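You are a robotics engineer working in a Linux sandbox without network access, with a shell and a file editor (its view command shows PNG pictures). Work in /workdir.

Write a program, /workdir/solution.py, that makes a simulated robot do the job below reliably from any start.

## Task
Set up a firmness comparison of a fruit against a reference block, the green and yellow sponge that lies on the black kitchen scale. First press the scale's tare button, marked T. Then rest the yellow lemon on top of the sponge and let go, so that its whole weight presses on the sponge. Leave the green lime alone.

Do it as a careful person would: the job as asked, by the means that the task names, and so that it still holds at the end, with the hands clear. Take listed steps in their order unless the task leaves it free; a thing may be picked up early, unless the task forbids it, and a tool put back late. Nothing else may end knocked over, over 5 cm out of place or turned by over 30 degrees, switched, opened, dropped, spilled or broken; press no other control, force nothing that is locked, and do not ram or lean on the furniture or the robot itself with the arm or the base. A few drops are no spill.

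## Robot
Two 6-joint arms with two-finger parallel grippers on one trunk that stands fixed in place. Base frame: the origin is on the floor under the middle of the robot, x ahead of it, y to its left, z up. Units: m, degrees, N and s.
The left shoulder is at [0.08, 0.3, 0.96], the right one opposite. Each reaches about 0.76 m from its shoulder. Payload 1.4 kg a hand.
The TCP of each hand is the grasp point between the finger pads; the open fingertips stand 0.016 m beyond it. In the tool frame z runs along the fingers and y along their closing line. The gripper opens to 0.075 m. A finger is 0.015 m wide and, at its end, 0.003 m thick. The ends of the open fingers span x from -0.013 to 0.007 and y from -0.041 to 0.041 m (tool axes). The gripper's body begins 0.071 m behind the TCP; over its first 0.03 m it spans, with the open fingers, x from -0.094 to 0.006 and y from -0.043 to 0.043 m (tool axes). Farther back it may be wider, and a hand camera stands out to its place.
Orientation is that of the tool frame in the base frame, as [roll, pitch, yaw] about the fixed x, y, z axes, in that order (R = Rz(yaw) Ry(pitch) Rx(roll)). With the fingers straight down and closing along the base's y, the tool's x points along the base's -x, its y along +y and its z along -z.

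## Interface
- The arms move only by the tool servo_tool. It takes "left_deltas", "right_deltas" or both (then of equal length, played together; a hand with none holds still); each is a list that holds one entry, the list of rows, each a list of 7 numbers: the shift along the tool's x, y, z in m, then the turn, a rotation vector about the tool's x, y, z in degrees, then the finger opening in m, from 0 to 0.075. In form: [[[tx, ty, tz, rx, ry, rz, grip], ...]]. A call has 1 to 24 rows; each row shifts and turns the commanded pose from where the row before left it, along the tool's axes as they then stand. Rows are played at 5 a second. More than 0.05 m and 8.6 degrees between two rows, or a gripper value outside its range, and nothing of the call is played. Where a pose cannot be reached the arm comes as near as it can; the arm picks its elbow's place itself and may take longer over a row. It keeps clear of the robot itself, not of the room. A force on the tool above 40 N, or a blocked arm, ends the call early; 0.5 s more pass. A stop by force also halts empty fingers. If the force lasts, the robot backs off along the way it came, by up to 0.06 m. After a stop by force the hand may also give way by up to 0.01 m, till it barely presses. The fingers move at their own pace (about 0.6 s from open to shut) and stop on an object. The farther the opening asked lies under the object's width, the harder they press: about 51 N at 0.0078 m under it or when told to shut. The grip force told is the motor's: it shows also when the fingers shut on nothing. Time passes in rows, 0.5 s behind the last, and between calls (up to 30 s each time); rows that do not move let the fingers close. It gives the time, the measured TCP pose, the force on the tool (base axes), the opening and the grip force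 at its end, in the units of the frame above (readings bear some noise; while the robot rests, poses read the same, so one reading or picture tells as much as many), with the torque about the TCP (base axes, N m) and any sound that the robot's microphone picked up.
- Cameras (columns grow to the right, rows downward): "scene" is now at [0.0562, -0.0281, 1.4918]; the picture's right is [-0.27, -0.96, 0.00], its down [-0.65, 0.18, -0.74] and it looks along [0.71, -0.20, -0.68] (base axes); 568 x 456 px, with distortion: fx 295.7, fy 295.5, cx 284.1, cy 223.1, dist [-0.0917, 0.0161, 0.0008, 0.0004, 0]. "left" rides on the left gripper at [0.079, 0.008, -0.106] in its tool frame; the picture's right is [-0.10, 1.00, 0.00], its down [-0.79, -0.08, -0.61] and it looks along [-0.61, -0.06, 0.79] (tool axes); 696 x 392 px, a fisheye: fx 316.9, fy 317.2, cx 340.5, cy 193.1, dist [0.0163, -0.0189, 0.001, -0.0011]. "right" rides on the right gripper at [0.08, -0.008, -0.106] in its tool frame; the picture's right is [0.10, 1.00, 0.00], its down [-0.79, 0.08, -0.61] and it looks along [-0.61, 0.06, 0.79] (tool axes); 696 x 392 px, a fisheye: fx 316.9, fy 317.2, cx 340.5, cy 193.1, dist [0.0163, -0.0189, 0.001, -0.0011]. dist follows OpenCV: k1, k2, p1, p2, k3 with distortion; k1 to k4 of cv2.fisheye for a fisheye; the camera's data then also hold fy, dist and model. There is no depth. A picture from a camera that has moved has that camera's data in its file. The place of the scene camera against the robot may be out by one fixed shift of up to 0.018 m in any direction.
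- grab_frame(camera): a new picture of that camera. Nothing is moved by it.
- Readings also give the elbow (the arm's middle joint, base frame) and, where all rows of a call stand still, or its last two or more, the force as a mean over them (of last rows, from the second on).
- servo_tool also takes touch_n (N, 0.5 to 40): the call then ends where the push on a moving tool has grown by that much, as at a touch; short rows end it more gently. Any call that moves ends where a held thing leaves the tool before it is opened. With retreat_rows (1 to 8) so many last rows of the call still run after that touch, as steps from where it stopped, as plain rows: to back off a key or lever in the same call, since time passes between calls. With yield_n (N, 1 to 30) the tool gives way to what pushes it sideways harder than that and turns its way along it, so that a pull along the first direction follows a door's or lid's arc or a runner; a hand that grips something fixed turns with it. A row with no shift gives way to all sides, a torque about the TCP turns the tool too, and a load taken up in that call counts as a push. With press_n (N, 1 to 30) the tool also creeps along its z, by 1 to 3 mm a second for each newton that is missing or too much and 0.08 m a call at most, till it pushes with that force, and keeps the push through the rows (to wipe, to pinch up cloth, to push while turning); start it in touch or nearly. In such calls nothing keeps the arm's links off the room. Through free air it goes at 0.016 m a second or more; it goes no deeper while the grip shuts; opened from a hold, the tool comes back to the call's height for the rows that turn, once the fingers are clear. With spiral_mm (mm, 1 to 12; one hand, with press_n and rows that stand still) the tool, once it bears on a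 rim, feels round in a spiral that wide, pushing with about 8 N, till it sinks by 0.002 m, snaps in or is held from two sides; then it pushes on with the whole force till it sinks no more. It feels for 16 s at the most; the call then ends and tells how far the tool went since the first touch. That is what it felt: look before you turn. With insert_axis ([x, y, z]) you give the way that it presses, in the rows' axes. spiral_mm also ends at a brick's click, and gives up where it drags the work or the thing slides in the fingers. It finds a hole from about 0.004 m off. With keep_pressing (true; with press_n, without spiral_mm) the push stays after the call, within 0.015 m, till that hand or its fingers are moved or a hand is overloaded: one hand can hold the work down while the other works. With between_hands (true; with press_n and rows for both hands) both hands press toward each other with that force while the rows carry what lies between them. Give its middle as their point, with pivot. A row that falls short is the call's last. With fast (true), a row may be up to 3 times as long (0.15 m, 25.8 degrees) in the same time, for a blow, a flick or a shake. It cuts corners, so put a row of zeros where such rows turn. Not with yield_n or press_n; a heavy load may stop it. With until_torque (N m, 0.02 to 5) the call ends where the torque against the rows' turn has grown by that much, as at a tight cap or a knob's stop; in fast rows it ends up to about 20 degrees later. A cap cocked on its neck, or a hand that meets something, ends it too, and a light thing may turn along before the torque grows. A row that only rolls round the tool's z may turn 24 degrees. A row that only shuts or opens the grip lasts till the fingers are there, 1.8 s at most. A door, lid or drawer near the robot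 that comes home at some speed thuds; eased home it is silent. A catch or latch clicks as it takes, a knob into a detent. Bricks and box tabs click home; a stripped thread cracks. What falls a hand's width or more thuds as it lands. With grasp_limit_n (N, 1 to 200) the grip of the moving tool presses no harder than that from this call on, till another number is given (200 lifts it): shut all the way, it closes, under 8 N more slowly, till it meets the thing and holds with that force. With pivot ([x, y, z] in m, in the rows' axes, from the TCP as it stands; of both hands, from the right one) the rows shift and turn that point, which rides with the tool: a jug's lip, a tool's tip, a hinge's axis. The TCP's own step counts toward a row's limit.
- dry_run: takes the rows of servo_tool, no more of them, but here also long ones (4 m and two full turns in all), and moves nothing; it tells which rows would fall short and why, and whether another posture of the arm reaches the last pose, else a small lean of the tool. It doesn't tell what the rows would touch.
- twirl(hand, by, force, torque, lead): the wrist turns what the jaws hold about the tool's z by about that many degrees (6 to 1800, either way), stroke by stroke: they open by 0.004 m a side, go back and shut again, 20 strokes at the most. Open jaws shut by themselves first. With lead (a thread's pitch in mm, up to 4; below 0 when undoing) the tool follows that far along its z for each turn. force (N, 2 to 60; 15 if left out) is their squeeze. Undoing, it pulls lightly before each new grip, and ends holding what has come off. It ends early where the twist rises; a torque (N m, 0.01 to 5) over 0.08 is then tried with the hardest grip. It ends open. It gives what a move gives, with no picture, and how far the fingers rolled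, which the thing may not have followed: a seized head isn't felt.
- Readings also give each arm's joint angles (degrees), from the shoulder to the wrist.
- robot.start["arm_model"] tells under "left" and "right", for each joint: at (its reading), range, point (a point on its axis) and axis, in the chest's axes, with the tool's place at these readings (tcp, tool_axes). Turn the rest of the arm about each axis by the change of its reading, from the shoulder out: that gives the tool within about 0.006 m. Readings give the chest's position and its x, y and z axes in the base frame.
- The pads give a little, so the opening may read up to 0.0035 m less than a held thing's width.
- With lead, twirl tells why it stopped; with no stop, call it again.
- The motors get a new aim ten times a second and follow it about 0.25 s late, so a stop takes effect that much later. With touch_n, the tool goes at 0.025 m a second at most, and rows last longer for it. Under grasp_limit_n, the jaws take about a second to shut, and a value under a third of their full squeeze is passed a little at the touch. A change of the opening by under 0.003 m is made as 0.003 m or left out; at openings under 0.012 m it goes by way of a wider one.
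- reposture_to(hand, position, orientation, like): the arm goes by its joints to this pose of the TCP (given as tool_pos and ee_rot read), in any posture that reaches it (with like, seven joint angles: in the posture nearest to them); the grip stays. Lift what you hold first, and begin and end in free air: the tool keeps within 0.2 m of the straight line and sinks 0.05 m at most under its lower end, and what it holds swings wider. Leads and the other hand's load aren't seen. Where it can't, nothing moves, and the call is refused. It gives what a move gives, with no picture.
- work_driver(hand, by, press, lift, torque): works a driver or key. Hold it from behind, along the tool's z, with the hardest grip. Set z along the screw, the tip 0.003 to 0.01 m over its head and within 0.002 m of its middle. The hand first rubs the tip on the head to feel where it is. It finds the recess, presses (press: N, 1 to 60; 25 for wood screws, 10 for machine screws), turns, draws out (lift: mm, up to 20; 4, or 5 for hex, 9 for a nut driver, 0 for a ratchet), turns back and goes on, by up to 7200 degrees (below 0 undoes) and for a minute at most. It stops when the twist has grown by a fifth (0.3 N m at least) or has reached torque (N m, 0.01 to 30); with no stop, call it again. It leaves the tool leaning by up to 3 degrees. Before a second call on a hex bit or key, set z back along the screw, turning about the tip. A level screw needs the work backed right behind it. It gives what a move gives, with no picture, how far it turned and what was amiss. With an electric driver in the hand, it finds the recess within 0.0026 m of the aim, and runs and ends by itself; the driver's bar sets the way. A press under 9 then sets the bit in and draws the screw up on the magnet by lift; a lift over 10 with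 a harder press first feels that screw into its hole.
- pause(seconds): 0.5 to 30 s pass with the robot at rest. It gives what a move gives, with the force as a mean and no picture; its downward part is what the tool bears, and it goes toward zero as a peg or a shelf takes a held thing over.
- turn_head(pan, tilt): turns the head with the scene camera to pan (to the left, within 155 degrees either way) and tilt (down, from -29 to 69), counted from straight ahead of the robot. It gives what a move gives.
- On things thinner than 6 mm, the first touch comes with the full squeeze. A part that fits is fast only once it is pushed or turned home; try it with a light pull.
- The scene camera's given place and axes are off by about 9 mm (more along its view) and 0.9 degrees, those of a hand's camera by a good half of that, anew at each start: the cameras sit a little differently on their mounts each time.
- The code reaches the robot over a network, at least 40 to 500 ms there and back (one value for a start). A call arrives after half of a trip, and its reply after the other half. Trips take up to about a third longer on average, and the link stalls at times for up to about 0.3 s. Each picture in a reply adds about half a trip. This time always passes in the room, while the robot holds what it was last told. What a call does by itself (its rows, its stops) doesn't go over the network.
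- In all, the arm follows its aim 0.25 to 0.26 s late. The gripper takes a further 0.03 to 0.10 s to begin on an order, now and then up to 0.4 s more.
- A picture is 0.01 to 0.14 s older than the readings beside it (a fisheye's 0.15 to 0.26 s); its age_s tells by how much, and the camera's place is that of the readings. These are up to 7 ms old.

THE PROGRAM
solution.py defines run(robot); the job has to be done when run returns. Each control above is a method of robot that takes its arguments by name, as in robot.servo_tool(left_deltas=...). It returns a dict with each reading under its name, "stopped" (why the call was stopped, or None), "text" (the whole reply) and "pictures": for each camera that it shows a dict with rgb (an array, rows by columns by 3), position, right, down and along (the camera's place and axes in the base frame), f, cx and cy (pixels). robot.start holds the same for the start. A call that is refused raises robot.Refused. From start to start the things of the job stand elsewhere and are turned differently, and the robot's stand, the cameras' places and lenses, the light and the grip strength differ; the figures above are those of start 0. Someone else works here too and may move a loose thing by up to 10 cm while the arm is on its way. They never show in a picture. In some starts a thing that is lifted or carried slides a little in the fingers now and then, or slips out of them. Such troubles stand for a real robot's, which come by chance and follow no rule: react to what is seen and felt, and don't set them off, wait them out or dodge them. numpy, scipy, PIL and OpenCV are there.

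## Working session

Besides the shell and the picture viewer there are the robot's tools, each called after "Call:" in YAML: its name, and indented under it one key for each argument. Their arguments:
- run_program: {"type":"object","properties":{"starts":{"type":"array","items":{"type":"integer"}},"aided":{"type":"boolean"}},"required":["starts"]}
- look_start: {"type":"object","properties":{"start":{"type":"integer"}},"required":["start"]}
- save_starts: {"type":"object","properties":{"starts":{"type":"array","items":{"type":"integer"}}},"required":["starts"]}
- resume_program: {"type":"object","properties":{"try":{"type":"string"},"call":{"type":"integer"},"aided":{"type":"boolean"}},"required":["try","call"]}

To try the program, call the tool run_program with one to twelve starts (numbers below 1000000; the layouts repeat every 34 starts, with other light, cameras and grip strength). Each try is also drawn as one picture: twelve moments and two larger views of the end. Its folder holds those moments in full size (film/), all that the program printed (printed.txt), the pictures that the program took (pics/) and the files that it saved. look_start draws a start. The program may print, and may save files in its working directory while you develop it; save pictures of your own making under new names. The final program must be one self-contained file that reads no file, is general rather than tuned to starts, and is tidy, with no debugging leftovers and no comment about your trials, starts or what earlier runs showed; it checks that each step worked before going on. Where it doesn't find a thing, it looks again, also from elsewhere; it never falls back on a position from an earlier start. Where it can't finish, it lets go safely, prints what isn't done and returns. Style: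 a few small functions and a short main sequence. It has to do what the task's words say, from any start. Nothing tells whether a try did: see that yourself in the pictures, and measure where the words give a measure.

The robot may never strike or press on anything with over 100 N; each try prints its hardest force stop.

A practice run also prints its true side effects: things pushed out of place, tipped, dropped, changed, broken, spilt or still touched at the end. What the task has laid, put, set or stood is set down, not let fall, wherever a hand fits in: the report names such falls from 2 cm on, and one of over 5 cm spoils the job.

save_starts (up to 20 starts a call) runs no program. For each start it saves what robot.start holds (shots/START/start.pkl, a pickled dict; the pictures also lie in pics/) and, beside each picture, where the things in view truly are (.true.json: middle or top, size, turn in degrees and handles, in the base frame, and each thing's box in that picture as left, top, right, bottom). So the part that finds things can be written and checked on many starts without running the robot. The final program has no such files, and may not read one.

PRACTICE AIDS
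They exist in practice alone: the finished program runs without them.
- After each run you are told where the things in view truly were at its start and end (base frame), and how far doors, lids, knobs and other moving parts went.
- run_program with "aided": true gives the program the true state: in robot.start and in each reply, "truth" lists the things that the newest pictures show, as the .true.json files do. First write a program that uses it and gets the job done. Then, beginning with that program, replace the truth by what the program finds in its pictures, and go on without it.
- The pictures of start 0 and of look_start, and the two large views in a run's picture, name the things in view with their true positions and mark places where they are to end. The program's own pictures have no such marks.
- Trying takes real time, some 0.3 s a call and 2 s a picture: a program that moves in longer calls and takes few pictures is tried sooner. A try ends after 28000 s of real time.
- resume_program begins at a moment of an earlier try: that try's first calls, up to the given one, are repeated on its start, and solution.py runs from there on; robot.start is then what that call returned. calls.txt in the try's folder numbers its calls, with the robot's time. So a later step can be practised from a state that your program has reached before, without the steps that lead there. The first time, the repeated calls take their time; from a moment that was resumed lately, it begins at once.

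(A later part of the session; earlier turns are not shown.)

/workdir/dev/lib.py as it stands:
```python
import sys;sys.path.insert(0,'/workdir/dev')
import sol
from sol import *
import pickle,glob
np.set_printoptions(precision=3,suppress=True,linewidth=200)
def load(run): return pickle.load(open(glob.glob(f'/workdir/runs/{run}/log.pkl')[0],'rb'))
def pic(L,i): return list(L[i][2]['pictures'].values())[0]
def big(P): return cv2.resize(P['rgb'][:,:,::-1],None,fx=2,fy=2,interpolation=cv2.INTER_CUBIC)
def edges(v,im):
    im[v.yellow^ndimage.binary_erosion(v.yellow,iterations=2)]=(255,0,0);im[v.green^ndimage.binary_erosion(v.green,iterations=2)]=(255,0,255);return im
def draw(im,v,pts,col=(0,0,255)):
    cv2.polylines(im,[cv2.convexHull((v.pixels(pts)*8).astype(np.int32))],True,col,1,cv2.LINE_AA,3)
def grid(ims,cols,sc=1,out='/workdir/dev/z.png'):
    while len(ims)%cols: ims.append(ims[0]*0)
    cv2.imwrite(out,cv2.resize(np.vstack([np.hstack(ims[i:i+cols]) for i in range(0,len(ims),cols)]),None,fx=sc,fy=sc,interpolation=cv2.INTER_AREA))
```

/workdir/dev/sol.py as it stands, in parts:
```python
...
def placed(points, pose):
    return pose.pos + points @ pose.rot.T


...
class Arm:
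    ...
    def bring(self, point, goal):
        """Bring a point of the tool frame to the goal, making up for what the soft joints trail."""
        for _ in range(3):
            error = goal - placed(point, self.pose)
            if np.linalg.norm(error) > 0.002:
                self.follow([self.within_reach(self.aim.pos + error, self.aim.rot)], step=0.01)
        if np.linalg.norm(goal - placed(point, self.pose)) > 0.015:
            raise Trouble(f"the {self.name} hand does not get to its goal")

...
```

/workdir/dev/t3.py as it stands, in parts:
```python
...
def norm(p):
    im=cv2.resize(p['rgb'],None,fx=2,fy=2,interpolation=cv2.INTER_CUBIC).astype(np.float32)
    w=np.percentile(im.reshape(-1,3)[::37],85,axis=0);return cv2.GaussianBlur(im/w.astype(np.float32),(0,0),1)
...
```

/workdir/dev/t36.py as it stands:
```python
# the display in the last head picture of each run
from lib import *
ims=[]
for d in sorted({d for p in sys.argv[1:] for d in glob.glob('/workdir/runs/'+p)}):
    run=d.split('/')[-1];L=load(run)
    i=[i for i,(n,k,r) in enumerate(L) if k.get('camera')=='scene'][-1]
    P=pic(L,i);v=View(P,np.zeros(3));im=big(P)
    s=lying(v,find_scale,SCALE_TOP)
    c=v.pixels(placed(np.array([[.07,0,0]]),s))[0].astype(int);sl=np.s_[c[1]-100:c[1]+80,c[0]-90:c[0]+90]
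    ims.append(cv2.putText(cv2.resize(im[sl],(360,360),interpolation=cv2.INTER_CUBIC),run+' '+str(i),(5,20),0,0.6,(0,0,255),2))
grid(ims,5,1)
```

Call:
run_program:
  starts: [2,17,19,20,23,24,25,27,28,29,30,31]
  aided: true

```text
start 2: the program ran to its end; ended at 117 s after 67 calls; force stops 0; side effects: none; picture: runs/022_start2/film.png
truly, at the start (base frame, m): kitchen scale tare button middle [0.531, 0.094, 0.929], slid to -0.0 (shut 0.0, open 0.002); lemon middle [0.624, -0.002, 0.938]; sponge middle [0.635, 0.149, 0.944]; lime middle [0.507, 0.309, 0.933]; measuring jug middle [0.51, -0.365, 0.982], turned -90.0 degrees; kitchen scale middle [0.617, 0.149, 0.919], turned -90.0 degrees; top sink run drawer middle [0.624, 0.055, 0.787], slid to 0.0 (shut 0.0, open 0.475); kettle switch middle [0.649, -0.553, 0.948], turned to 0.0 degrees (shut 0.0, open 14.0); right sink run cupboard door middle [0.426, -0.495, 0.515], turned to 0.0 degrees (shut 0.0, open 94.0); kettle base middle [0.721, -0.468, 0.921], turned -70.0 degrees
truly, at the end (base frame, m): kitchen scale tare button middle [0.531, 0.094, 0.929], slid to -0.0 (shut 0.0, open 0.002); lemon middle [0.635, 0.148, 0.987]; sponge middle [0.635, 0.149, 0.944]; measuring jug middle [0.51, -0.365, 0.982], turned -90.0 degrees; lime middle [0.507, 0.309, 0.933]
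truly, parts that move: kitchen scale tare button slides from 0 (shut) to 2 (open) mm: -0 at the start, -0 to 1.4 on the way, -0 at the end; top sink run drawer slides from 0 (shut) to 475 (open) mm: 0 at the start, 0 to 0 on the way, 0 at the end; kettle switch turns from 0 (shut) to 14 (open) degrees: 0 at the start, 0 to 0 on the way, 0 at the end; right sink run cupboard door turns from 0 (shut) to 94 (open) degrees: 0 at the start, 0 to 0 on the way, 0 at the end; second sink run drawer slides from 0 (shut) to 475 (open) mm: 0 at the start, 0 to 0 on the way, 0 at the end; third sink run drawer slides from 0 (shut) to 475 (open) mm: 0 at the start, 0 to 0 on the way, 0 at the end
Done: the scale is tared, the lemon rests on the sponge and the display shows its weight.

start 17: the program ran to its end; ended at 251 s after 146 calls; force stops 0; side effects: none; picture: runs/022_start17/film.png
truly, at the start (base frame, m): kitchen scale tare button middle [0.481, 0.151, 0.929], slid to -0.0 (shut 0.0, open 0.002); lemon middle [0.583, 0.004, 0.938]; sponge middle [0.585, 0.206, 0.944]; lime middle [0.457, 0.366, 0.933]; measuring jug middle [0.46, -0.315, 0.982], turned -90.0 degrees; kitchen scale middle [0.567, 0.206, 0.919], turned -90.0 degrees; kettle switch middle [0.599, -0.503, 0.948], turned to 0.0 degrees (shut 0.0, open 14.0); top sink run drawer middle [0.574, 0.105, 0.787], slid to 0.0 (shut 0.0, open 0.475); kettle middle [0.682, -0.448, 1.024], turned -70.0 degrees; kettle lid middle [0.673, -0.421, 1.125], turned to -0.0 degrees (shut 0.0, open 82.0)
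truly, at the end (base frame, m): kitchen scale tare button middle [0.481, 0.151, 0.929], slid to -0.0 (shut 0.0, open 0.002); lemon middle [0.584, 0.207, 0.987]; sponge middle [0.584, 0.209, 0.944]; measuring jug middle [0.46, -0.315, 0.982], turned -90.0 degrees; lime middle [0.457, 0.366, 0.933]; kettle switch middle [0.599, -0.503, 0.948], turned to 0.0 degrees (shut 0.0, open 14.0); kettle lid middle [0.673, -0.421, 1.125], turned to -0.0 degrees (shut 0.0, open 82.0)
truly, parts that move: kitchen scale tare button slides from 0 (shut) to 2 (open) mm: -0 at the start, -0 to 2 on the way, -0 at the end; kettle switch turns from 0 (shut) to 14 (open) degrees: 0 at the start, 0 to 0 on the way, 0 at the end; top sink run drawer slides from 0 (shut) to 475 (open) mm: 0 at the start, 0 to 0 on the way, 0 at the end; kettle lid turns from 0 (shut) to 82 (open) degrees: -0 at the start, -0 to -0 on the way, -0 at the end; second sink run drawer slides from 0 (shut) to 475 (open) mm: 0 at the start, 0 to 0 on the way, 0 at the end
Done: the scale is tared, the lemon rests on the sponge and the display shows its weight.

start 19: the program ran to its end; ended at 121 s after 65 calls; force stops 0; side effects: none; picture: runs/022_start19/film.png
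truly, at the start (base frame, m): kitchen scale tare button middle [0.481, 0.07, 0.929], slid to -0.0 (shut 0.0, open 0.002); lemon middle [0.464, -0.089, 0.938]; sponge middle [0.585, 0.125, 0.944]; lime middle [0.457, 0.285, 0.933]; measuring jug middle [0.46, -0.315, 0.982], turned -90.0 degrees; kitchen scale middle [0.567, 0.125, 0.919], turned -90.0 degrees; kettle switch middle [0.599, -0.503, 0.948], turned to 0.0 degrees (shut 0.0, open 14.0); top sink run drawer middle [0.574, 0.105, 0.787], slid to 0.0 (shut 0.0, open 0.475); kettle middle [0.682, -0.448, 1.024], turned -70.0 degrees; kettle lid middle [0.673, -0.421, 1.125], turned to -0.0 degrees (shut 0.0, open 82.0); kettle base middle [0.671, -0.418, 0.921], turned -70.0 degrees
truly, at the end (base frame, m): kitchen scale tare button middle [0.481, 0.07, 0.929], slid to -0.0 (shut 0.0, open 0.002); lemon middle [0.585, 0.13, 0.986]; sponge middle [0.585, 0.125, 0.944]; measuring jug middle [0.46, -0.315, 0.982], turned -90.0 degrees; lime middle [0.457, 0.285, 0.933]; kettle switch middle [0.599, -0.503, 0.948], turned to 0.0 degrees (shut 0.0, open 14.0); kettle lid middle [0.673, -0.421, 1.125], turned to -0.0 degrees (shut 0.0, open 82.0)
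truly, parts that move: kitchen scale tare button slides from 0 (shut) to 2 (open) mm: -0 at the start, -0 to 2 on the way, -0 at the end; kettle switch turns from 0 (shut) to 14 (open) degrees: 0 at the start, 0 to 0 on the way, 0 at the end; top sink run drawer slides from 0 (shut) to 475 (open) mm: 0 at the start, 0 to 0 on the way, 0 at the end; kettle lid turns from 0 (shut) to 82 (open) degrees: -0 at the start, -0 to -0 on the way, -0 at the end; second sink run drawer slides from 0 (shut) to 475 (open) mm: 0 at the start, 0 to 0 on the way, 0 at the end
Done: the scale is tared, the lemon rests on the sponge and the display shows its weight.

start 20: the program ran to its end; ended at 337 s after 194 calls; force stops 0; side effects: none; picture: runs/022_start20/film.png
truly, at the start (base frame, m): kitchen scale tare button middle [0.481, -0.06, 0.929], slid to -0.0 (shut 0.0, open 0.002); lemon middle [0.505, -0.155, 0.938]; sponge middle [0.585, -0.005, 0.944]; lime middle [0.457, 0.155, 0.933]; measuring jug middle [0.46, -0.515, 0.982], turned -90.0 degrees; kitchen scale middle [0.567, -0.005, 0.919], turned -90.0 degrees; kettle switch middle [0.599, -0.703, 0.948], turned to 0.0 degrees (shut 0.0, open 14.0)
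truly, at the end (base frame, m): kitchen scale tare button middle [0.481, -0.06, 0.929], slid to -0.0 (shut 0.0, open 0.002); lemon middle [0.585, -0.008, 0.987]; sponge middle [0.585, -0.005, 0.944]; measuring jug middle [0.46, -0.515, 0.982], turned -90.0 degrees
truly, parts that move: kitchen scale tare button slides from 0 (shut) to 2 (open) mm: -0 at the start, -0 to 2 on the way, -0 at the end; kettle switch turns from 0 (shut) to 14 (open) degrees: 0 at the start, 0 to 0 on the way, 0 at the end; top sink run drawer slides from 0 (shut) to 475 (open) mm: 0 at the start, 0 to 0 on the way, 0 at the end; second sink run drawer slides from 0 (shut) to 475 (open) mm: 0 at the start, 0 to 0 on the way, 0 at the end; third sink run drawer slides from 0 (shut) to 475 (open) mm: 0 at the start, 0 to 0 on the way, 0 at the end
Done: the scale is tared, the lemon rests on the sponge and the display shows its weight.

start 23: the program ran to its end; ended at 115 s after 65 calls; force stops 0; side effects: none; picture: runs/022_start23/film.png
truly, at the start (base frame, m): kitchen scale tare button middle [0.442, 0.06, 0.929], slid to -0.0 (shut 0.0, open 0.002); lemon middle [0.429, -0.116, 0.938]; sponge middle [0.546, 0.115, 0.944]; lime middle [0.418, 0.275, 0.933]; measuring jug middle [0.51, -0.365, 0.982], turned -90.0 degrees; kitchen scale middle [0.528, 0.115, 0.919], turned -90.0 degrees; top sink run drawer middle [0.624, 0.055, 0.787], slid to 0.0 (shut 0.0, open 0.475); kettle switch middle [0.649, -0.553, 0.948], turned to 0.0 degrees (shut 0.0, open 14.0); right sink run cupboard door middle [0.426, -0.495, 0.515], turned to 0.0 degrees (shut 0.0, open 94.0); kettle base middle [0.721, -0.468, 0.921], turned -70.0 degrees; second sink run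 drawer middle [0.624, 0.055, 0.641], slid to 0.0 (shut 0.0, open 0.475)
truly, at the end (base frame, m): kitchen scale tare button middle [0.442, 0.06, 0.929], slid to -0.0 (shut 0.0, open 0.002); lemon middle [0.545, 0.118, 0.987]; sponge middle [0.547, 0.116, 0.944]; lime middle [0.418, 0.275, 0.933]; measuring jug middle [0.51, -0.365, 0.982], turned -90.0 degrees
truly, parts that move: kitchen scale tare button slides from 0 (shut) to 2 (open) mm: -0 at the start, -0 to 2 on the way, -0 at the end; top sink run drawer slides from 0 (shut) to 475 (open) mm: 0 at the start, 0 to 0 on the way, 0 at the end; kettle switch turns from 0 (shut) to 14 (open) degrees: 0 at the start, 0 to 0 on the way, 0 at the end; right sink run cupboard door turns from 0 (shut) to 94 (open) degrees: 0 at the start, 0 to 0 on the way, 0 at the end; second sink run drawer slides from 0 (shut) to 475 (open) mm: 0 at the start, 0 to 0 on the way, 0 at the end; kettle lid turns from 0 (shut) to 82 (open) degrees: -0 at the start, -0 to -0 on the way, -0 at the end
Done: the scale is tared, the lemon rests on the sponge and the display shows its weight.

start 24: the program ran to its end; ended at 219 s after 129 calls; force stops 0; side effects: none; picture: runs/022_start24/film.png
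truly, at the start (base frame, m): kitchen scale tare button middle [0.494, 0.06, 0.929], slid to -0.0 (shut 0.0, open 0.002); lemon middle [0.468, -0.109, 0.938]; sponge middle [0.598, 0.115, 0.944]; lime middle [0.47, 0.275, 0.933]; measuring jug middle [0.51, -0.365, 0.982], turned -90.0 degrees; kitchen scale middle [0.58, 0.115, 0.919], turned -90.0 degrees; top sink run drawer middle [0.624, 0.055, 0.787], slid to 0.0 (shut 0.0, open 0.475); kettle switch middle [0.649, -0.553, 0.948], turned to 0.0 degrees (shut 0.0, open 14.0); right sink run cupboard door middle [0.426, -0.495, 0.515], turned to 0.0 degrees (shut 0.0, open 94.0); kettle base middle [0.721, -0.468, 0.921], turned -70.0 degrees
truly, at the end (base frame, m): kitchen scale tare button middle [0.494, 0.06, 0.929], slid to -0.0 (shut 0.0, open 0.002); lemon middle [0.596, 0.11, 0.987]; sponge middle [0.599, 0.114, 0.944]; measuring jug middle [0.51, -0.365, 0.982], turned -90.0 degrees; lime middle [0.47, 0.275, 0.933]
truly, parts that move: kitchen scale tare button slides from 0 (shut) to 2 (open) mm: -0 at the start, -0 to 2 on the way, -0 at the end; top sink run drawer slides from 0 (shut) to 475 (open) mm: 0 at the start, 0 to 0 on the way, 0 at the end; kettle switch turns from 0 (shut) to 14 (open) degrees: 0 at the start, 0 to 0 on the way, 0 at the end; right sink run cupboard door turns from 0 (shut) to 94 (open) degrees: 0 at the start, 0 to 0 on the way, 0 at the end; second sink run drawer slides from 0 (shut) to 475 (open) mm: 0 at the start, 0 to 0 on the way, 0 at the end
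Done: the scale is tared, the lemon rests on the sponge and the display shows its weight.

start 25: the program ran to its end; ended at 149 s after 70 calls; force stops 0; side effects: none; picture: runs/022_start25/film.png
truly, at the start (base frame, m): kitchen scale tare button middle [0.468, -0.04, 0.929], slid to -0.0 (shut 0.0, open 0.002); lemon middle [0.535, -0.134, 0.938]; sponge middle [0.572, 0.015, 0.944]; lime middle [0.444, 0.175, 0.933]; measuring jug middle [0.51, -0.465, 0.982], turned -90.0 degrees; kitchen scale middle [0.554, 0.015, 0.919], turned -90.0 degrees; top sink run drawer middle [0.624, -0.045, 0.787], slid to 0.0 (shut 0.0, open 0.475)
truly, at the end (base frame, m): kitchen scale tare button middle [0.468, -0.04, 0.929], slid to -0.0 (shut 0.0, open 0.002); lemon middle [0.559, 0.015, 0.987]; sponge middle [0.573, 0.016, 0.944]; measuring jug middle [0.51, -0.465, 0.982], turned -90.0 degrees; lime middle [0.444, 0.175, 0.933]
truly, parts that move: kitchen scale tare button slides from 0 (shut) to 2 (open) mm: -0 at the start, -0 to 2 on the way, -0 at the end; top sink run drawer slides from 0 (shut) to 475 (open) mm: 0 at the start, 0 to 0 on the way, 0 at the end; second sink run drawer slides from 0 (shut) to 475 (open) mm: 0 at the start, 0 to 0 on the way, 0 at the end
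Done: the scale is tared, the lemon rests on the sponge and the display shows its weight.

start 27: the program ran to its end; ended at 167 s after 101 calls; force stops 0; side effects: none; picture: runs/022_start27/film.png
truly, at the start (base frame, m): kitchen scale tare button middle [0.512, 0.01, 0.929], slid to -0.0 (shut 0.0, open 0.002); lemon middle [0.556, -0.223, 0.938]; sponge middle [0.616, 0.065, 0.944]; lime middle [0.488, 0.225, 0.933]; measuring jug middle [0.46, -0.415, 0.982], turned -90.0 degrees; kitchen scale middle [0.598, 0.065, 0.919], turned -90.0 degrees; kettle switch middle [0.599, -0.603, 0.948], turned to 0.0 degrees (shut 0.0, open 14.0)
truly, at the end (base frame, m): kitchen scale tare button middle [0.512, 0.01, 0.929], slid to -0.0 (shut 0.0, open 0.002); lemon middle [0.618, 0.066, 0.987]; sponge middle [0.617, 0.065, 0.944]; measuring jug middle [0.46, -0.415, 0.982], turned -90.0 degrees; lime middle [0.488, 0.225, 0.933]; kettle switch middle [0.599, -0.603, 0.948], turned to 0.0 degrees (shut 0.0, open 14.0); kettle lid middle [0.673, -0.521, 1.125], turned to -0.0 degrees (shut 0.0, open 82.0)
truly, parts that move: kitchen scale tare button slides from 0 (shut) to 2 (open) mm: -0 at the start, -0 to 2 on the way, -0 at the end; kettle switch turns from 0 (shut) to 14 (open) degrees: 0 at the start, 0 to 0 on the way, 0 at the end; kettle lid turns from 0 (shut) to 82 (open) degrees: -0 at the start, -0 to -0 on the way, -0 at the end; top sink run drawer slides from 0 (shut) to 475 (open) mm: 0 at the start, 0 to 0 on the way, 0 at the end; second sink run drawer slides from 0 (shut) to 475 (open) mm: 0 at the start, 0 to 0 on the way, 0 at the end
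Done: the scale is tared, the lemon rests on the sponge and the display shows its weight.

start 28: the program ran to its end; ended at 172 s after 96 calls; force stops 0; side effects: none; picture: runs/022_start28/film.png
truly, at the start (base frame, m): kitchen scale tare button middle [0.531, 0.092, 0.929], slid to -0.0 (shut 0.0, open 0.002); lemon middle [0.526, -0.183, 0.938]; sponge middle [0.635, 0.147, 0.944]; lime middle [0.507, 0.307, 0.933]; measuring jug middle [0.51, -0.365, 0.982], turned -90.0 degrees; kitchen scale middle [0.617, 0.147, 0.919], turned -90.0 degrees; top sink run drawer middle [0.624, 0.055, 0.787], slid to 0.0 (shut 0.0, open 0.475); kettle switch middle [0.649, -0.553, 0.948], turned to 0.0 degrees (shut 0.0, open 14.0); right sink run cupboard door middle [0.426, -0.495, 0.515], turned to 0.0 degrees (shut 0.0, open 94.0); kettle base middle [0.721, -0.468, 0.921], turned -70.0 degrees
truly, at the end (base frame, m): kitchen scale tare button middle [0.531, 0.092, 0.929], slid to -0.0 (shut 0.0, open 0.002); lemon middle [0.633, 0.154, 0.986]; sponge middle [0.637, 0.15, 0.944]; measuring jug middle [0.51, -0.365, 0.982], turned -90.0 degrees; lime middle [0.507, 0.307, 0.933]
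truly, parts that move: kitchen scale tare button slides from 0 (shut) to 2 (open) mm: -0 at the start, -0 to 2 on the way, -0 at the end; top sink run drawer slides from 0 (shut) to 475 (open) mm: 0 at the start, 0 to 0 on the way, 0 at the end; kettle switch turns from 0 (shut) to 14 (open) degrees: 0 at the start, 0 to 0 on the way, 0 at the end; right sink run cupboard door turns from 0 (shut) to 94 (open) degrees: 0 at the start, 0 to 0 on the way, 0 at the end; second sink run drawer slides from 0 (shut) to 475 (open) mm: 0 at the start, 0 to 0 on the way, 0 at the end; kettle lid turns from 0 (shut) to 82 (open) degrees: -0 at the start, -0 to -0 on the way, -0 at the end
Done: the scale is tared, the lemon rests on the sponge and the display shows its weight.

start 29: the program ran to its end; ended at 127 s after 69 calls; force stops 0; side effects: none; picture: runs/022_start29/film.png
truly, at the start (base frame, m): kitchen scale tare button middle [0.531, -0.019, 0.929], slid to -0.0 (shut 0.0, open 0.002); lemon middle [0.518, -0.126, 0.938]; sponge middle [0.635, 0.036, 0.944]; measuring jug middle [0.51, -0.365, 0.982], turned -90.0 degrees; lime middle [0.507, 0.196, 0.933]; kitchen scale middle [0.617, 0.036, 0.919], turned -90.0 degrees; top sink run drawer middle [0.624, 0.055, 0.787], slid to 0.0 (shut 0.0, open 0.475); kettle switch middle [0.649, -0.553, 0.948], turned to 0.0 degrees (shut 0.0, open 14.0); right sink run cupboard door middle [0.426, -0.495, 0.515], turned to 0.0 degrees (shut 0.0, open 94.0); kettle base middle [0.721, -0.468, 0.921], turned -70.0 degrees
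truly, at the end (base frame, m): kitchen scale tare button middle [0.531, -0.019, 0.929], slid to -0.0 (shut 0.0, open 0.002); lemon middle [0.638, 0.032, 0.986]; sponge middle [0.636, 0.035, 0.944]; measuring jug middle [0.51, -0.365, 0.982], turned -90.0 degrees
truly, parts that move: kitchen scale tare button slides from 0 (shut) to 2 (open) mm: -0 at the start, -0 to 2 on the way, -0 at the end; top sink run drawer slides from 0 (shut) to 475 (open) mm: 0 at the start, 0 to 0 on the way, 0 at the end; kettle switch turns from 0 (shut) to 14 (open) degrees: 0 at the start, 0 to 0 on the way, 0 at the end; right sink run cupboard door turns from 0 (shut) to 94 (open) degrees: 0 at the start, 0 to 0 on the way, 0 at the end; second sink run drawer slides from 0 (shut) to 475 (open) mm: 0 at the start, 0 to 0 on the way, 0 at the end; kettle lid turns from 0 (shut) to 82 (open) degrees: -0 at the start, -0 to -0 on the way, -0 at the end
Done: the scale is tared, the lemon rests on the sponge and the display shows its weight.

start 30: the program ran to its end; ended at 163 s after 101 calls; force stops 0; side effects: none; picture: runs/022_start30/film.png
truly, at the start (base frame, m): kitchen scale tare button middle [0.531, 0.1, 0.929], slid to -0.0 (shut 0.0, open 0.002); lemon middle [0.441, 0.002, 0.938]; sponge middle [0.635, 0.155, 0.944]; lime middle [0.507, 0.315, 0.933]; measuring jug middle [0.511, -0.364, 0.982], turned -91.0 degrees; kitchen scale middle [0.617, 0.155, 0.919], turned -90.0 degrees; top sink run drawer middle [0.624, 0.055, 0.787], slid to 0.0 (shut 0.0, open 0.475); kettle switch middle [0.649, -0.553, 0.948], turned to 0.0 degrees (shut 0.0, open 14.0); right sink run cupboard door middle [0.426, -0.495, 0.515], turned to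 0.0 degrees (shut 0.0, open 94.0); kettle base middle [0.721, -0.468, 0.921], turned -70.0 degrees
truly, at the end (base frame, m): kitchen scale tare button middle [0.531, 0.1, 0.929], slid to -0.0 (shut 0.0, open 0.002); lemon middle [0.635, 0.159, 0.987]; sponge middle [0.635, 0.156, 0.944]; measuring jug middle [0.511, -0.364, 0.982], turned -91.0 degrees; lime middle [0.507, 0.315, 0.933]
truly, parts that move: kitchen scale tare button slides from 0 (shut) to 2 (open) mm: -0 at the start, -0 to 2 on the way, -0 at the end; top sink run drawer slides from 0 (shut) to 475 (open) mm: 0 at the start, 0 to 0 on the way, 0 at the end; kettle switch turns from 0 (shut) to 14 (open) degrees: 0 at the start, 0 to 0 on the way, 0 at the end; right sink run cupboard door turns from 0 (shut) to 94 (open) degrees: 0 at the start, 0 to 0 on the way, 0 at the end; second sink run drawer slides from 0 (shut) to 475 (open) mm: 0 at the start, 0 to 0 on the way, 0 at the end
Done: the scale is tared, the lemon rests on the sponge and the display shows its weight.

start 31: the program ran to its end; ended at 201 s after 99 calls; force stops 0; side effects: none; picture: runs/022_start31/film.png
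truly, at the start (base frame, m): kitchen scale tare button middle [0.531, 0.037, 0.929], slid to -0.0 (shut 0.0, open 0.002); lemon middle [0.458, -0.066, 0.938]; sponge middle [0.635, 0.092, 0.944]; lime middle [0.507, 0.252, 0.933]; measuring jug middle [0.51, -0.465, 0.982], turned -90.0 degrees; kitchen scale middle [0.617, 0.092, 0.919], turned -90.0 degrees; top sink run drawer middle [0.624, -0.045, 0.787], slid to 0.0 (shut 0.0, open 0.475)
truly, at the end (base frame, m): kitchen scale tare button middle [0.531, 0.037, 0.929], slid to -0.0 (shut 0.0, open 0.002); lemon middle [0.637, 0.088, 0.986]; sponge middle [0.634, 0.092, 0.944]; measuring jug middle [0.51, -0.465, 0.982], turned -90.0 degrees; lime middle [0.507, 0.252, 0.933]
truly, parts that move: kitchen scale tare button slides from 0 (shut) to 2 (open) mm: -0 at the start, -0 to 1.3 on the way, -0 at the end; top sink run drawer slides from 0 (shut) to 475 (open) mm: 0 at the start, 0 to 0 on the way, 0 at the end; second sink run drawer slides from 0 (shut) to 475 (open) mm: 0 at the start, 0 to 0 on the way, 0 at the end
Done: the scale is tared, the lemon rests on the sponge and the display shows its weight.
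```

```bash
cd /workdir/dev && python t36.py '022*' && for s in 25 31; do echo == $s; grep -v 'find_\|reposture' ../runs/022_start$s/trace.txt | cut -c1-130 | tail -42; done; grep -c shows_weight ../runs/022*/trace.txt | tr '\n' ' '; grep -h 'None' ../runs/022*/trace.txt | grep find_ | head -20
```

```text
== 25
17    right t 39.5 pos [460.3 -23.  994.4] lag [-1.1  0.4  6.9] F [-1.5, -0.4, -1.3] w 0.0004 0.1
18    right t 40.5 pos [461.4 -22.3 991.3] lag [-0.   0.5  7. ] F [0.6, 1.7, 2.8] w 0.0004 0.0
20    [text] 43.3 ['heard: click']
20    right t 43.3 pos [461.  -23.7 958.6] lag [ 0.3  0.6 -2.6] F [3.8, 3.8, 1.5] w 0.0004 0.0
21    right t 44.5 pos [459.6 -24.2 966.4] lag [-1.1 -0.  -4.6] F [-5.4, -5.4, -4.7] w 0.0004 0.1
22    right t 45.8 pos [461.6 -23.1 972.1] lag [-0.5  0.4 -0.8] F [-3.4, -2.7, -3.4] w 0.0004 0.1
24    right t 48.9 pos [464.6 -23.6 962. ] lag [0.8 0.8 3.8] F [1.3, 1.9, 0.8] w 0.0004 0.0
25    [text] 50.4 ['heard: click']
25    right t 50.4 pos [464.7 -23.8 958.6] lag [0.9 0.6 4.4] F [3.9, 3.6, 4.6] w 0.0004 0.2
26    right t 51.9 pos [464.6 -23.5 957.2] lag [0.8 0.9 7. ] F [5.5, 5.0, 5.2] w 0.0004 0.1
27    right t 54.4 pos [ 442.4  -25.4 1014.8] lag [ 1.4 -1.  -3.9] F [-3.7, -4.2, -4.0] w 0.0004 0.1
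28 shows_zero True 
30    right t 64.7 pos [ 245.1 -485.1 1160.5] lag [ 2.6 -2.6  0.3] F [2.4, 0.0, 1.4] w 0.0004 0.0
32    right t 67.3 pos [ 243.1 -483.2 1160.5] lag [ 0.6 -0.7  0.3] F [0.2, -1.3, 1.6] w 0.0749 0.1
34 shows_weight False 
36 shows_weight False 
36 plan_move right (-35, 46) None (30, 50) 
38    right t 88.3 pos [ 453.1 -105.5 1155.3] lag [-1.  -2.3  1.3] F [-4.2, -5.6, -6.7] w 0.0749 0.1
39    right t 90.2 pos [ 488.1  -76.8 1004.1] lag [1.1 1.1 2.8] F [-1.0, -2.9, 0.7] w 0.0749 0.1
41    right t 92.7 pos [504.3 -96.7 975.2] lag [ 1.6  0.7 -6.5] F [1.6, 3.1, 1.2] w 0.0749 0.2
42    right t 93.8 pos [502.8 -97.5 983.7] lag [ 0.7 -0.6 -7.3] F [-1.7, -0.9, -2.9] w 0.0749 0.0
44    right t 96.6 pos [ 521.2 -111.3  973.5] lag [0.4 0.3 1.3] F [0.4, 0.8, -0.1] w 0.0749 0.0
45    right t 97.7 pos [ 521.8 -112.5  962.5] lag [ 0.8  0.  -1.1] F [5.6, 5.0, 2.0] w 0.0749 0.1
46    right t 98.8 pos [ 520.5 -113.4  961.9] lag [-0.1 -1.2 -4.1] F [-2.6, -2.1, -1.2] w 0.0749 0.1
48    right t 101.3 pos [ 537.2 -124.   957.2] lag [-0.4  0.1  6.1] F [0.4, 2.4, 2.3] w 0.0749 0.1
49    right t 102.6 pos [ 539.  -125.3  947. ] lag [ 1.1 -0.   6.1] F [-0.2, 1.2, 2.5] w 0.0749 0.1
50 in_hand [ 1.   2.5 -0.5] [-152.  -38.  141.] 
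51    right t 106.1 pos [ 538.7 -125.5  945.7] lag [ 0.8 -0.2  4.8] F [-0.9, -0.6, 0.6] w 0.0593 10.2
51 in_hand [ 0.   2.8 -1.3] [-152.  -38.  141.] 
53    right t 116.7 pos [ 523.6    3.3 1034.1] lag [-3.  -5.6 -6.3] F [-8.2, -6.5, -5.8] w 0.0589 10.0
54 in_hand [ 0.1  0.9 -0.9] [ 157.  -43. -148.] 
55    right t 119.0 pos [ 545.7   14.2 1038.7] lag [-1.2 -4.1 -4.9] F [-8.2, -5.5, -5.7] w 0.0589 9.2
56    right t 120.1 pos [ 544.5   13.9 1033.5] lag [-0.5 -2.9 -8.7] F [4.5, 2.5, 1.6] w 0.0589 9.8
57    right t 121.2 pos [ 543.4   12.7 1032.9] lag [ -1.   -3.  -13.1] F [2.0, 2.2, -1.3] w 0.0589 10.3
58 in_hand [-0.   1.3 -0.1] [ 155.  -43. -145.] 
59    right t 123.9 pos [ 573.4   26.  1034.7] lag [-0.5 -2.4 -3. ] F [-8.3, -6.3, -5.4] w 0.0589 9.6
60    right t 125.2 pos [ 573.4   26.9 1013.2] lag [ -0.1  -1.  -14.4] F [9.7, 7.1, 3.1] w 0.0589 9.6
61    right t 126.5 pos [ 572.2   24.6 1036.4] lag [-0.8 -1.9 -2.6] F [-5.3, -1.6, -3.5] w 0.0589 10.0
64    right t 134.6 pos [ 572.2   27.9 1002.9] lag [ 1.8  0.1 -3.3] F [4.2, 1.9, 1.0] w 0.0729 0.1
65    right t 137.2 pos [ 516.9   -4.4 1059. ] lag [ 6.2  2.3 -5.1] F [6.3, 3.8, 3.3] w 0.0729 0.1
67    right t 146.0 pos [ 248.  -484.  1160.7] lag [ 5.5 -1.5  0.5] F [1.1, -1.9, 3.9] w 0.0729 0.0
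70 shows_weight True 
== 31
47    left t 94.9 pos [449.1 -62.  972.3] lag [ 1.1 -1.8  2.5] F [1.7, -1.2, 1.7] w 0.0749 0.1
49    left t 97.1 pos [452.  -71.9 951.5] lag [-1.2  2.3  0.8] F [-1.4, 2.3, 1.5] w 0.0749 0.0
50    left t 98.1 pos [455.9 -77.3 953. ] lag [0.4 1.  0.6] F [-7.9, 7.1, -2.1] w 0.0749 0.1
51    left t 99.2 pos [455.4 -77.1 952.7] lag [ 1.5 -0.1  0.1] F [5.9, -3.5, 1.2] w 0.0749 0.0
52 in_hand [ 0.8 -4.6  2.1] [-144.   43.   49.] 
53    left t 102.9 pos [455.7 -77.7 951.8] lag [ 1.8 -0.7 -0.8] F [0.9, -1.3, 1.9] w 0.0547 10.8
53 in_hand [ 0.6 -4.6  1. ] [-144.   43.   49.] 
55    left t 113.3 pos [ 569.6   80.5 1038.5] lag [-6.3 -3.3 -7.8] F [-6.5, 2.9, -3.2] w 0.0545 10.4
56 in_hand [ 2.2  0.2 -1.4] [-175.  -50.  170.] 
57    left t 115.8 pos [ 604.9   92.2 1032.2] lag [-5.6 -1.1 -7.3] F [-9.7, 3.7, -5.7] w 0.0545 10.4
58    left t 116.8 pos [ 605.7   91.2 1032.9] lag [-4.   0.  -6.2] F [-7.7, 3.7, -4.4] w 0.0545 10.3
59    left t 117.9 pos [ 605.4   90.1 1033.3] lag [-2.8  0.1 -4.6] F [-0.5, 0.8, -0.9] w 0.0545 10.5
60 in_hand [ 2.6 -0.2 -0.8] [175.  55.  -5.] 
61    left t 120.4 pos [ 636.3   86.7 1015.9] lag [-3.9 -0.2 -5.8] F [-10.4, 4.1, -5.3] w 0.0545 10.7
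63    left t 125.6 pos [638.7  86.4 998.3] lag [-1.3  0.8  0.5] F [-3.2, 0.1, -1.1] w 0.0745 0.1
64    left t 128.4 pos [ 571.3   92.2 1047.8] lag [ 3.8  0.3 -2.9] F [7.5, -3.2, 2.9] w 0.0745 0.2
66    left t 137.0 pos [ 245.4  484.1 1163.2] lag [2.9 1.6 3. ] F [3.9, 1.2, 4.4] w 0.0745 0.1
69 shows_weight False 
69 plan_move left (-15, 58) None (0, 58) 
71    left t 151.3 pos [ 509.2  117.2 1211. ] lag [-1.1  0.8  0.8] F [1.0, 0.4, 0.7] w 0.0745 0.0
72    left t 153.1 pos [ 564.5   92.1 1038.5] lag [ 1.9 -0.4  2.7] F [-7.7, 4.5, -3.5] w 0.0745 0.1
74    left t 155.3 pos [ 586.6   93.4 1037.1] lag [-0.7 -0.4  4.4] F [-6.7, 1.7, -4.2] w 0.0745 0.0
75    left t 156.4 pos [ 588.9   92.7 1034. ] lag [-1.  -1.   3.1] F [-2.1, 0.2, 0.2] w 0.0745 0.1
77    left t 158.8 pos [ 613.3   89.1 1018.6] lag [-2.4 -0.3  4.1] F [-6.5, 0.5, -2.0] w 0.0745 0.1
79    left t 161.1 pos [ 638.3   80.6 1002.6] lag [-1.1 -2.1  4.9] F [-9.4, 3.8, -3.4] w 0.0745 0.0
80    left t 162.2 pos [ 638.6   81.1 1002.7] lag [ 0.5 -3.3  5.9] F [5.0, -2.1, 2.0] w 0.0745 0.1
81    left t 163.2 pos [636.   83.1 993.2] lag [-0.5 -2.5 -2.7] F [4.2, -2.2, 1.0] w 0.0745 0.1
82 in_hand [-6.8 -2.7 -5.9] [ 149.  -47. -142.] 
83    left t 167.1 pos [636.1  83.5 993.1] lag [-0.4 -2.1 -2.8] F [1.0, -1.2, -1.0] w 0.0538 10.2
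83 in_hand [-6.8 -3.1 -5.9] [ 148.  -47. -142.] 
84    left t 171.6 pos [ 564.4   79.4 1023.7] lag [ -0.7   1.4 -14.3] F [7.1, -4.4, -0.3] w 0.0538 10.6
85 in_hand [-6.5 -0.  -5.2] [-160.  -51.  155.] 
86    left t 174.0 pos [ 590.8   82.7 1032.1] lag [-4.5 -0.7 -5.2] F [-6.8, 3.8, -4.6] w 0.0538 10.2
87    left t 175.3 pos [ 595.    84.8 1030.3] lag [-4.2 -0.5  2. ] F [5.5, -3.2, 2.3] w 0.0538 10.3
88    left t 176.4 pos [ 594.2   85.2 1019. ] lag [-4.8  0.1 -2. ] F [2.0, -1.6, 2.2] w 0.0538 10.1
89 in_hand [-6.7 -0.4 -5.4] [-163.  -50.  158.] 
90    left t 179.2 pos [ 636.    88.5 1004. ] lag [-4.5  0.1 -5.1] F [-9.8, 3.9, -4.9] w 0.0538 10.2
91    left t 180.3 pos [ 636.6   88.2 1006.7] lag [-3.6 -0.1 -5.4] F [-5.2, 1.8, -2.4] w 0.0538 10.3
93    left t 185.5 pos [641.6  86.2 988.1] lag [ 0.4 -0.2 -1.9] F [-0.9, 0.2, -1.0] w 0.0747 0.0
94    left t 188.4 pos [ 567.9   86.  1031.2] lag [ 3.  -0.4 -6.5] F [6.6, -3.3, 1.1] w 0.0747 0.0
96    left t 197.5 pos [ 243.6  485.1 1157.8] lag [ 1.1  2.6 -2.4] F [1.8, -0.6, -0.7] w 0.0747 0.1
99 shows_weight True 
../runs/022_start17/trace.txt:7 ../runs/022_start19/trace.txt:4 ../runs/022_start2/trace.txt:4 ../runs/022_start20/trace.txt:8 ../runs/022_start23/trace.txt:4 ../runs/022_start24/trace.txt:6 ../runs/022_start25/trace.txt:4 ../runs/022_start27/trace.txt:5 ../runs/022_start28/trace.txt:5 ../runs/022_start29/trace.txt:4 ../runs/022_start30/trace.txt:5 ../runs/022_start31/trace.txt:5 
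```

View /workdir/dev/z.png

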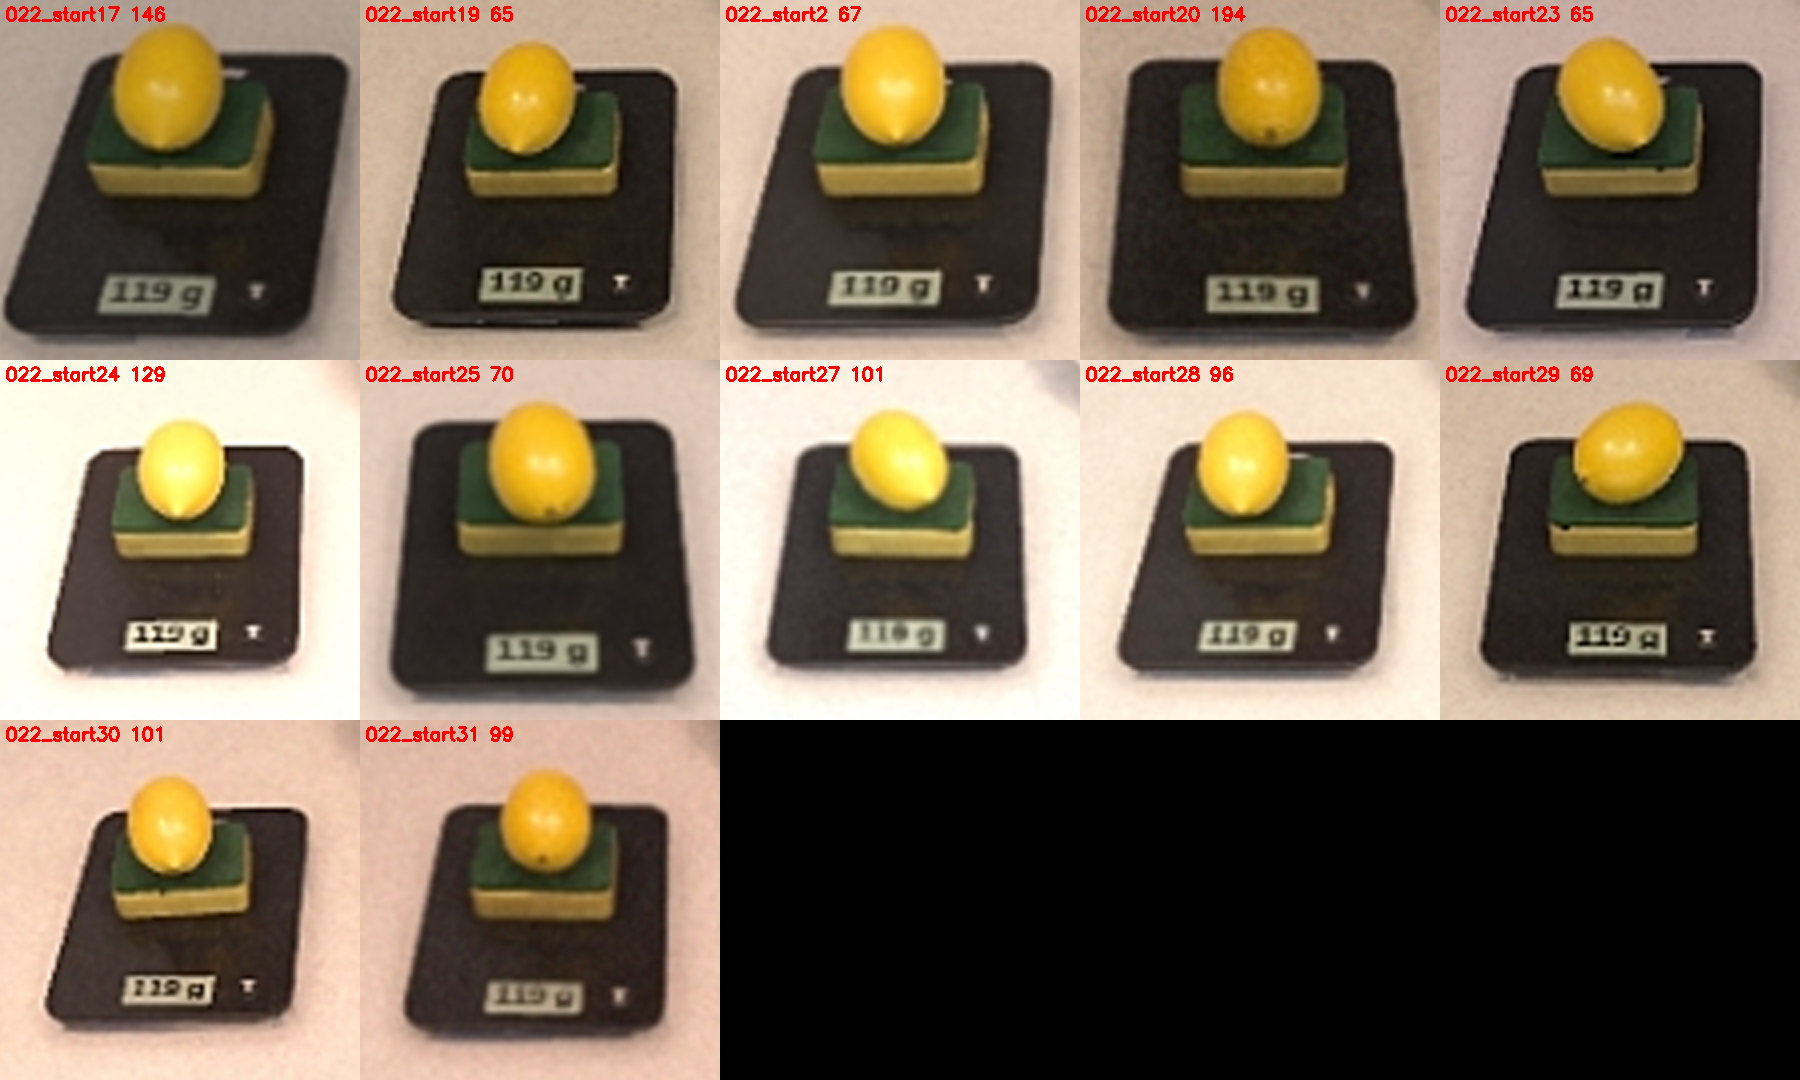

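```bash
cd /workdir && python - <<'EOF'
s=open('dev/sol.py').read()
a="        if np.linalg.norm(goal - placed(point, self.pose)) > 0.015:\n"
assert a in s
s=s.replace(a,"        if np.linalg.norm((goal - placed(point, self.pose))[:2]) > 0.015:\n")
open('dev/sol.py','w').write(s)
EOF
cat dev/sol.py dev/log_wrap.py > solution.py && python -c "import solution"
```

```text
(no output)
```

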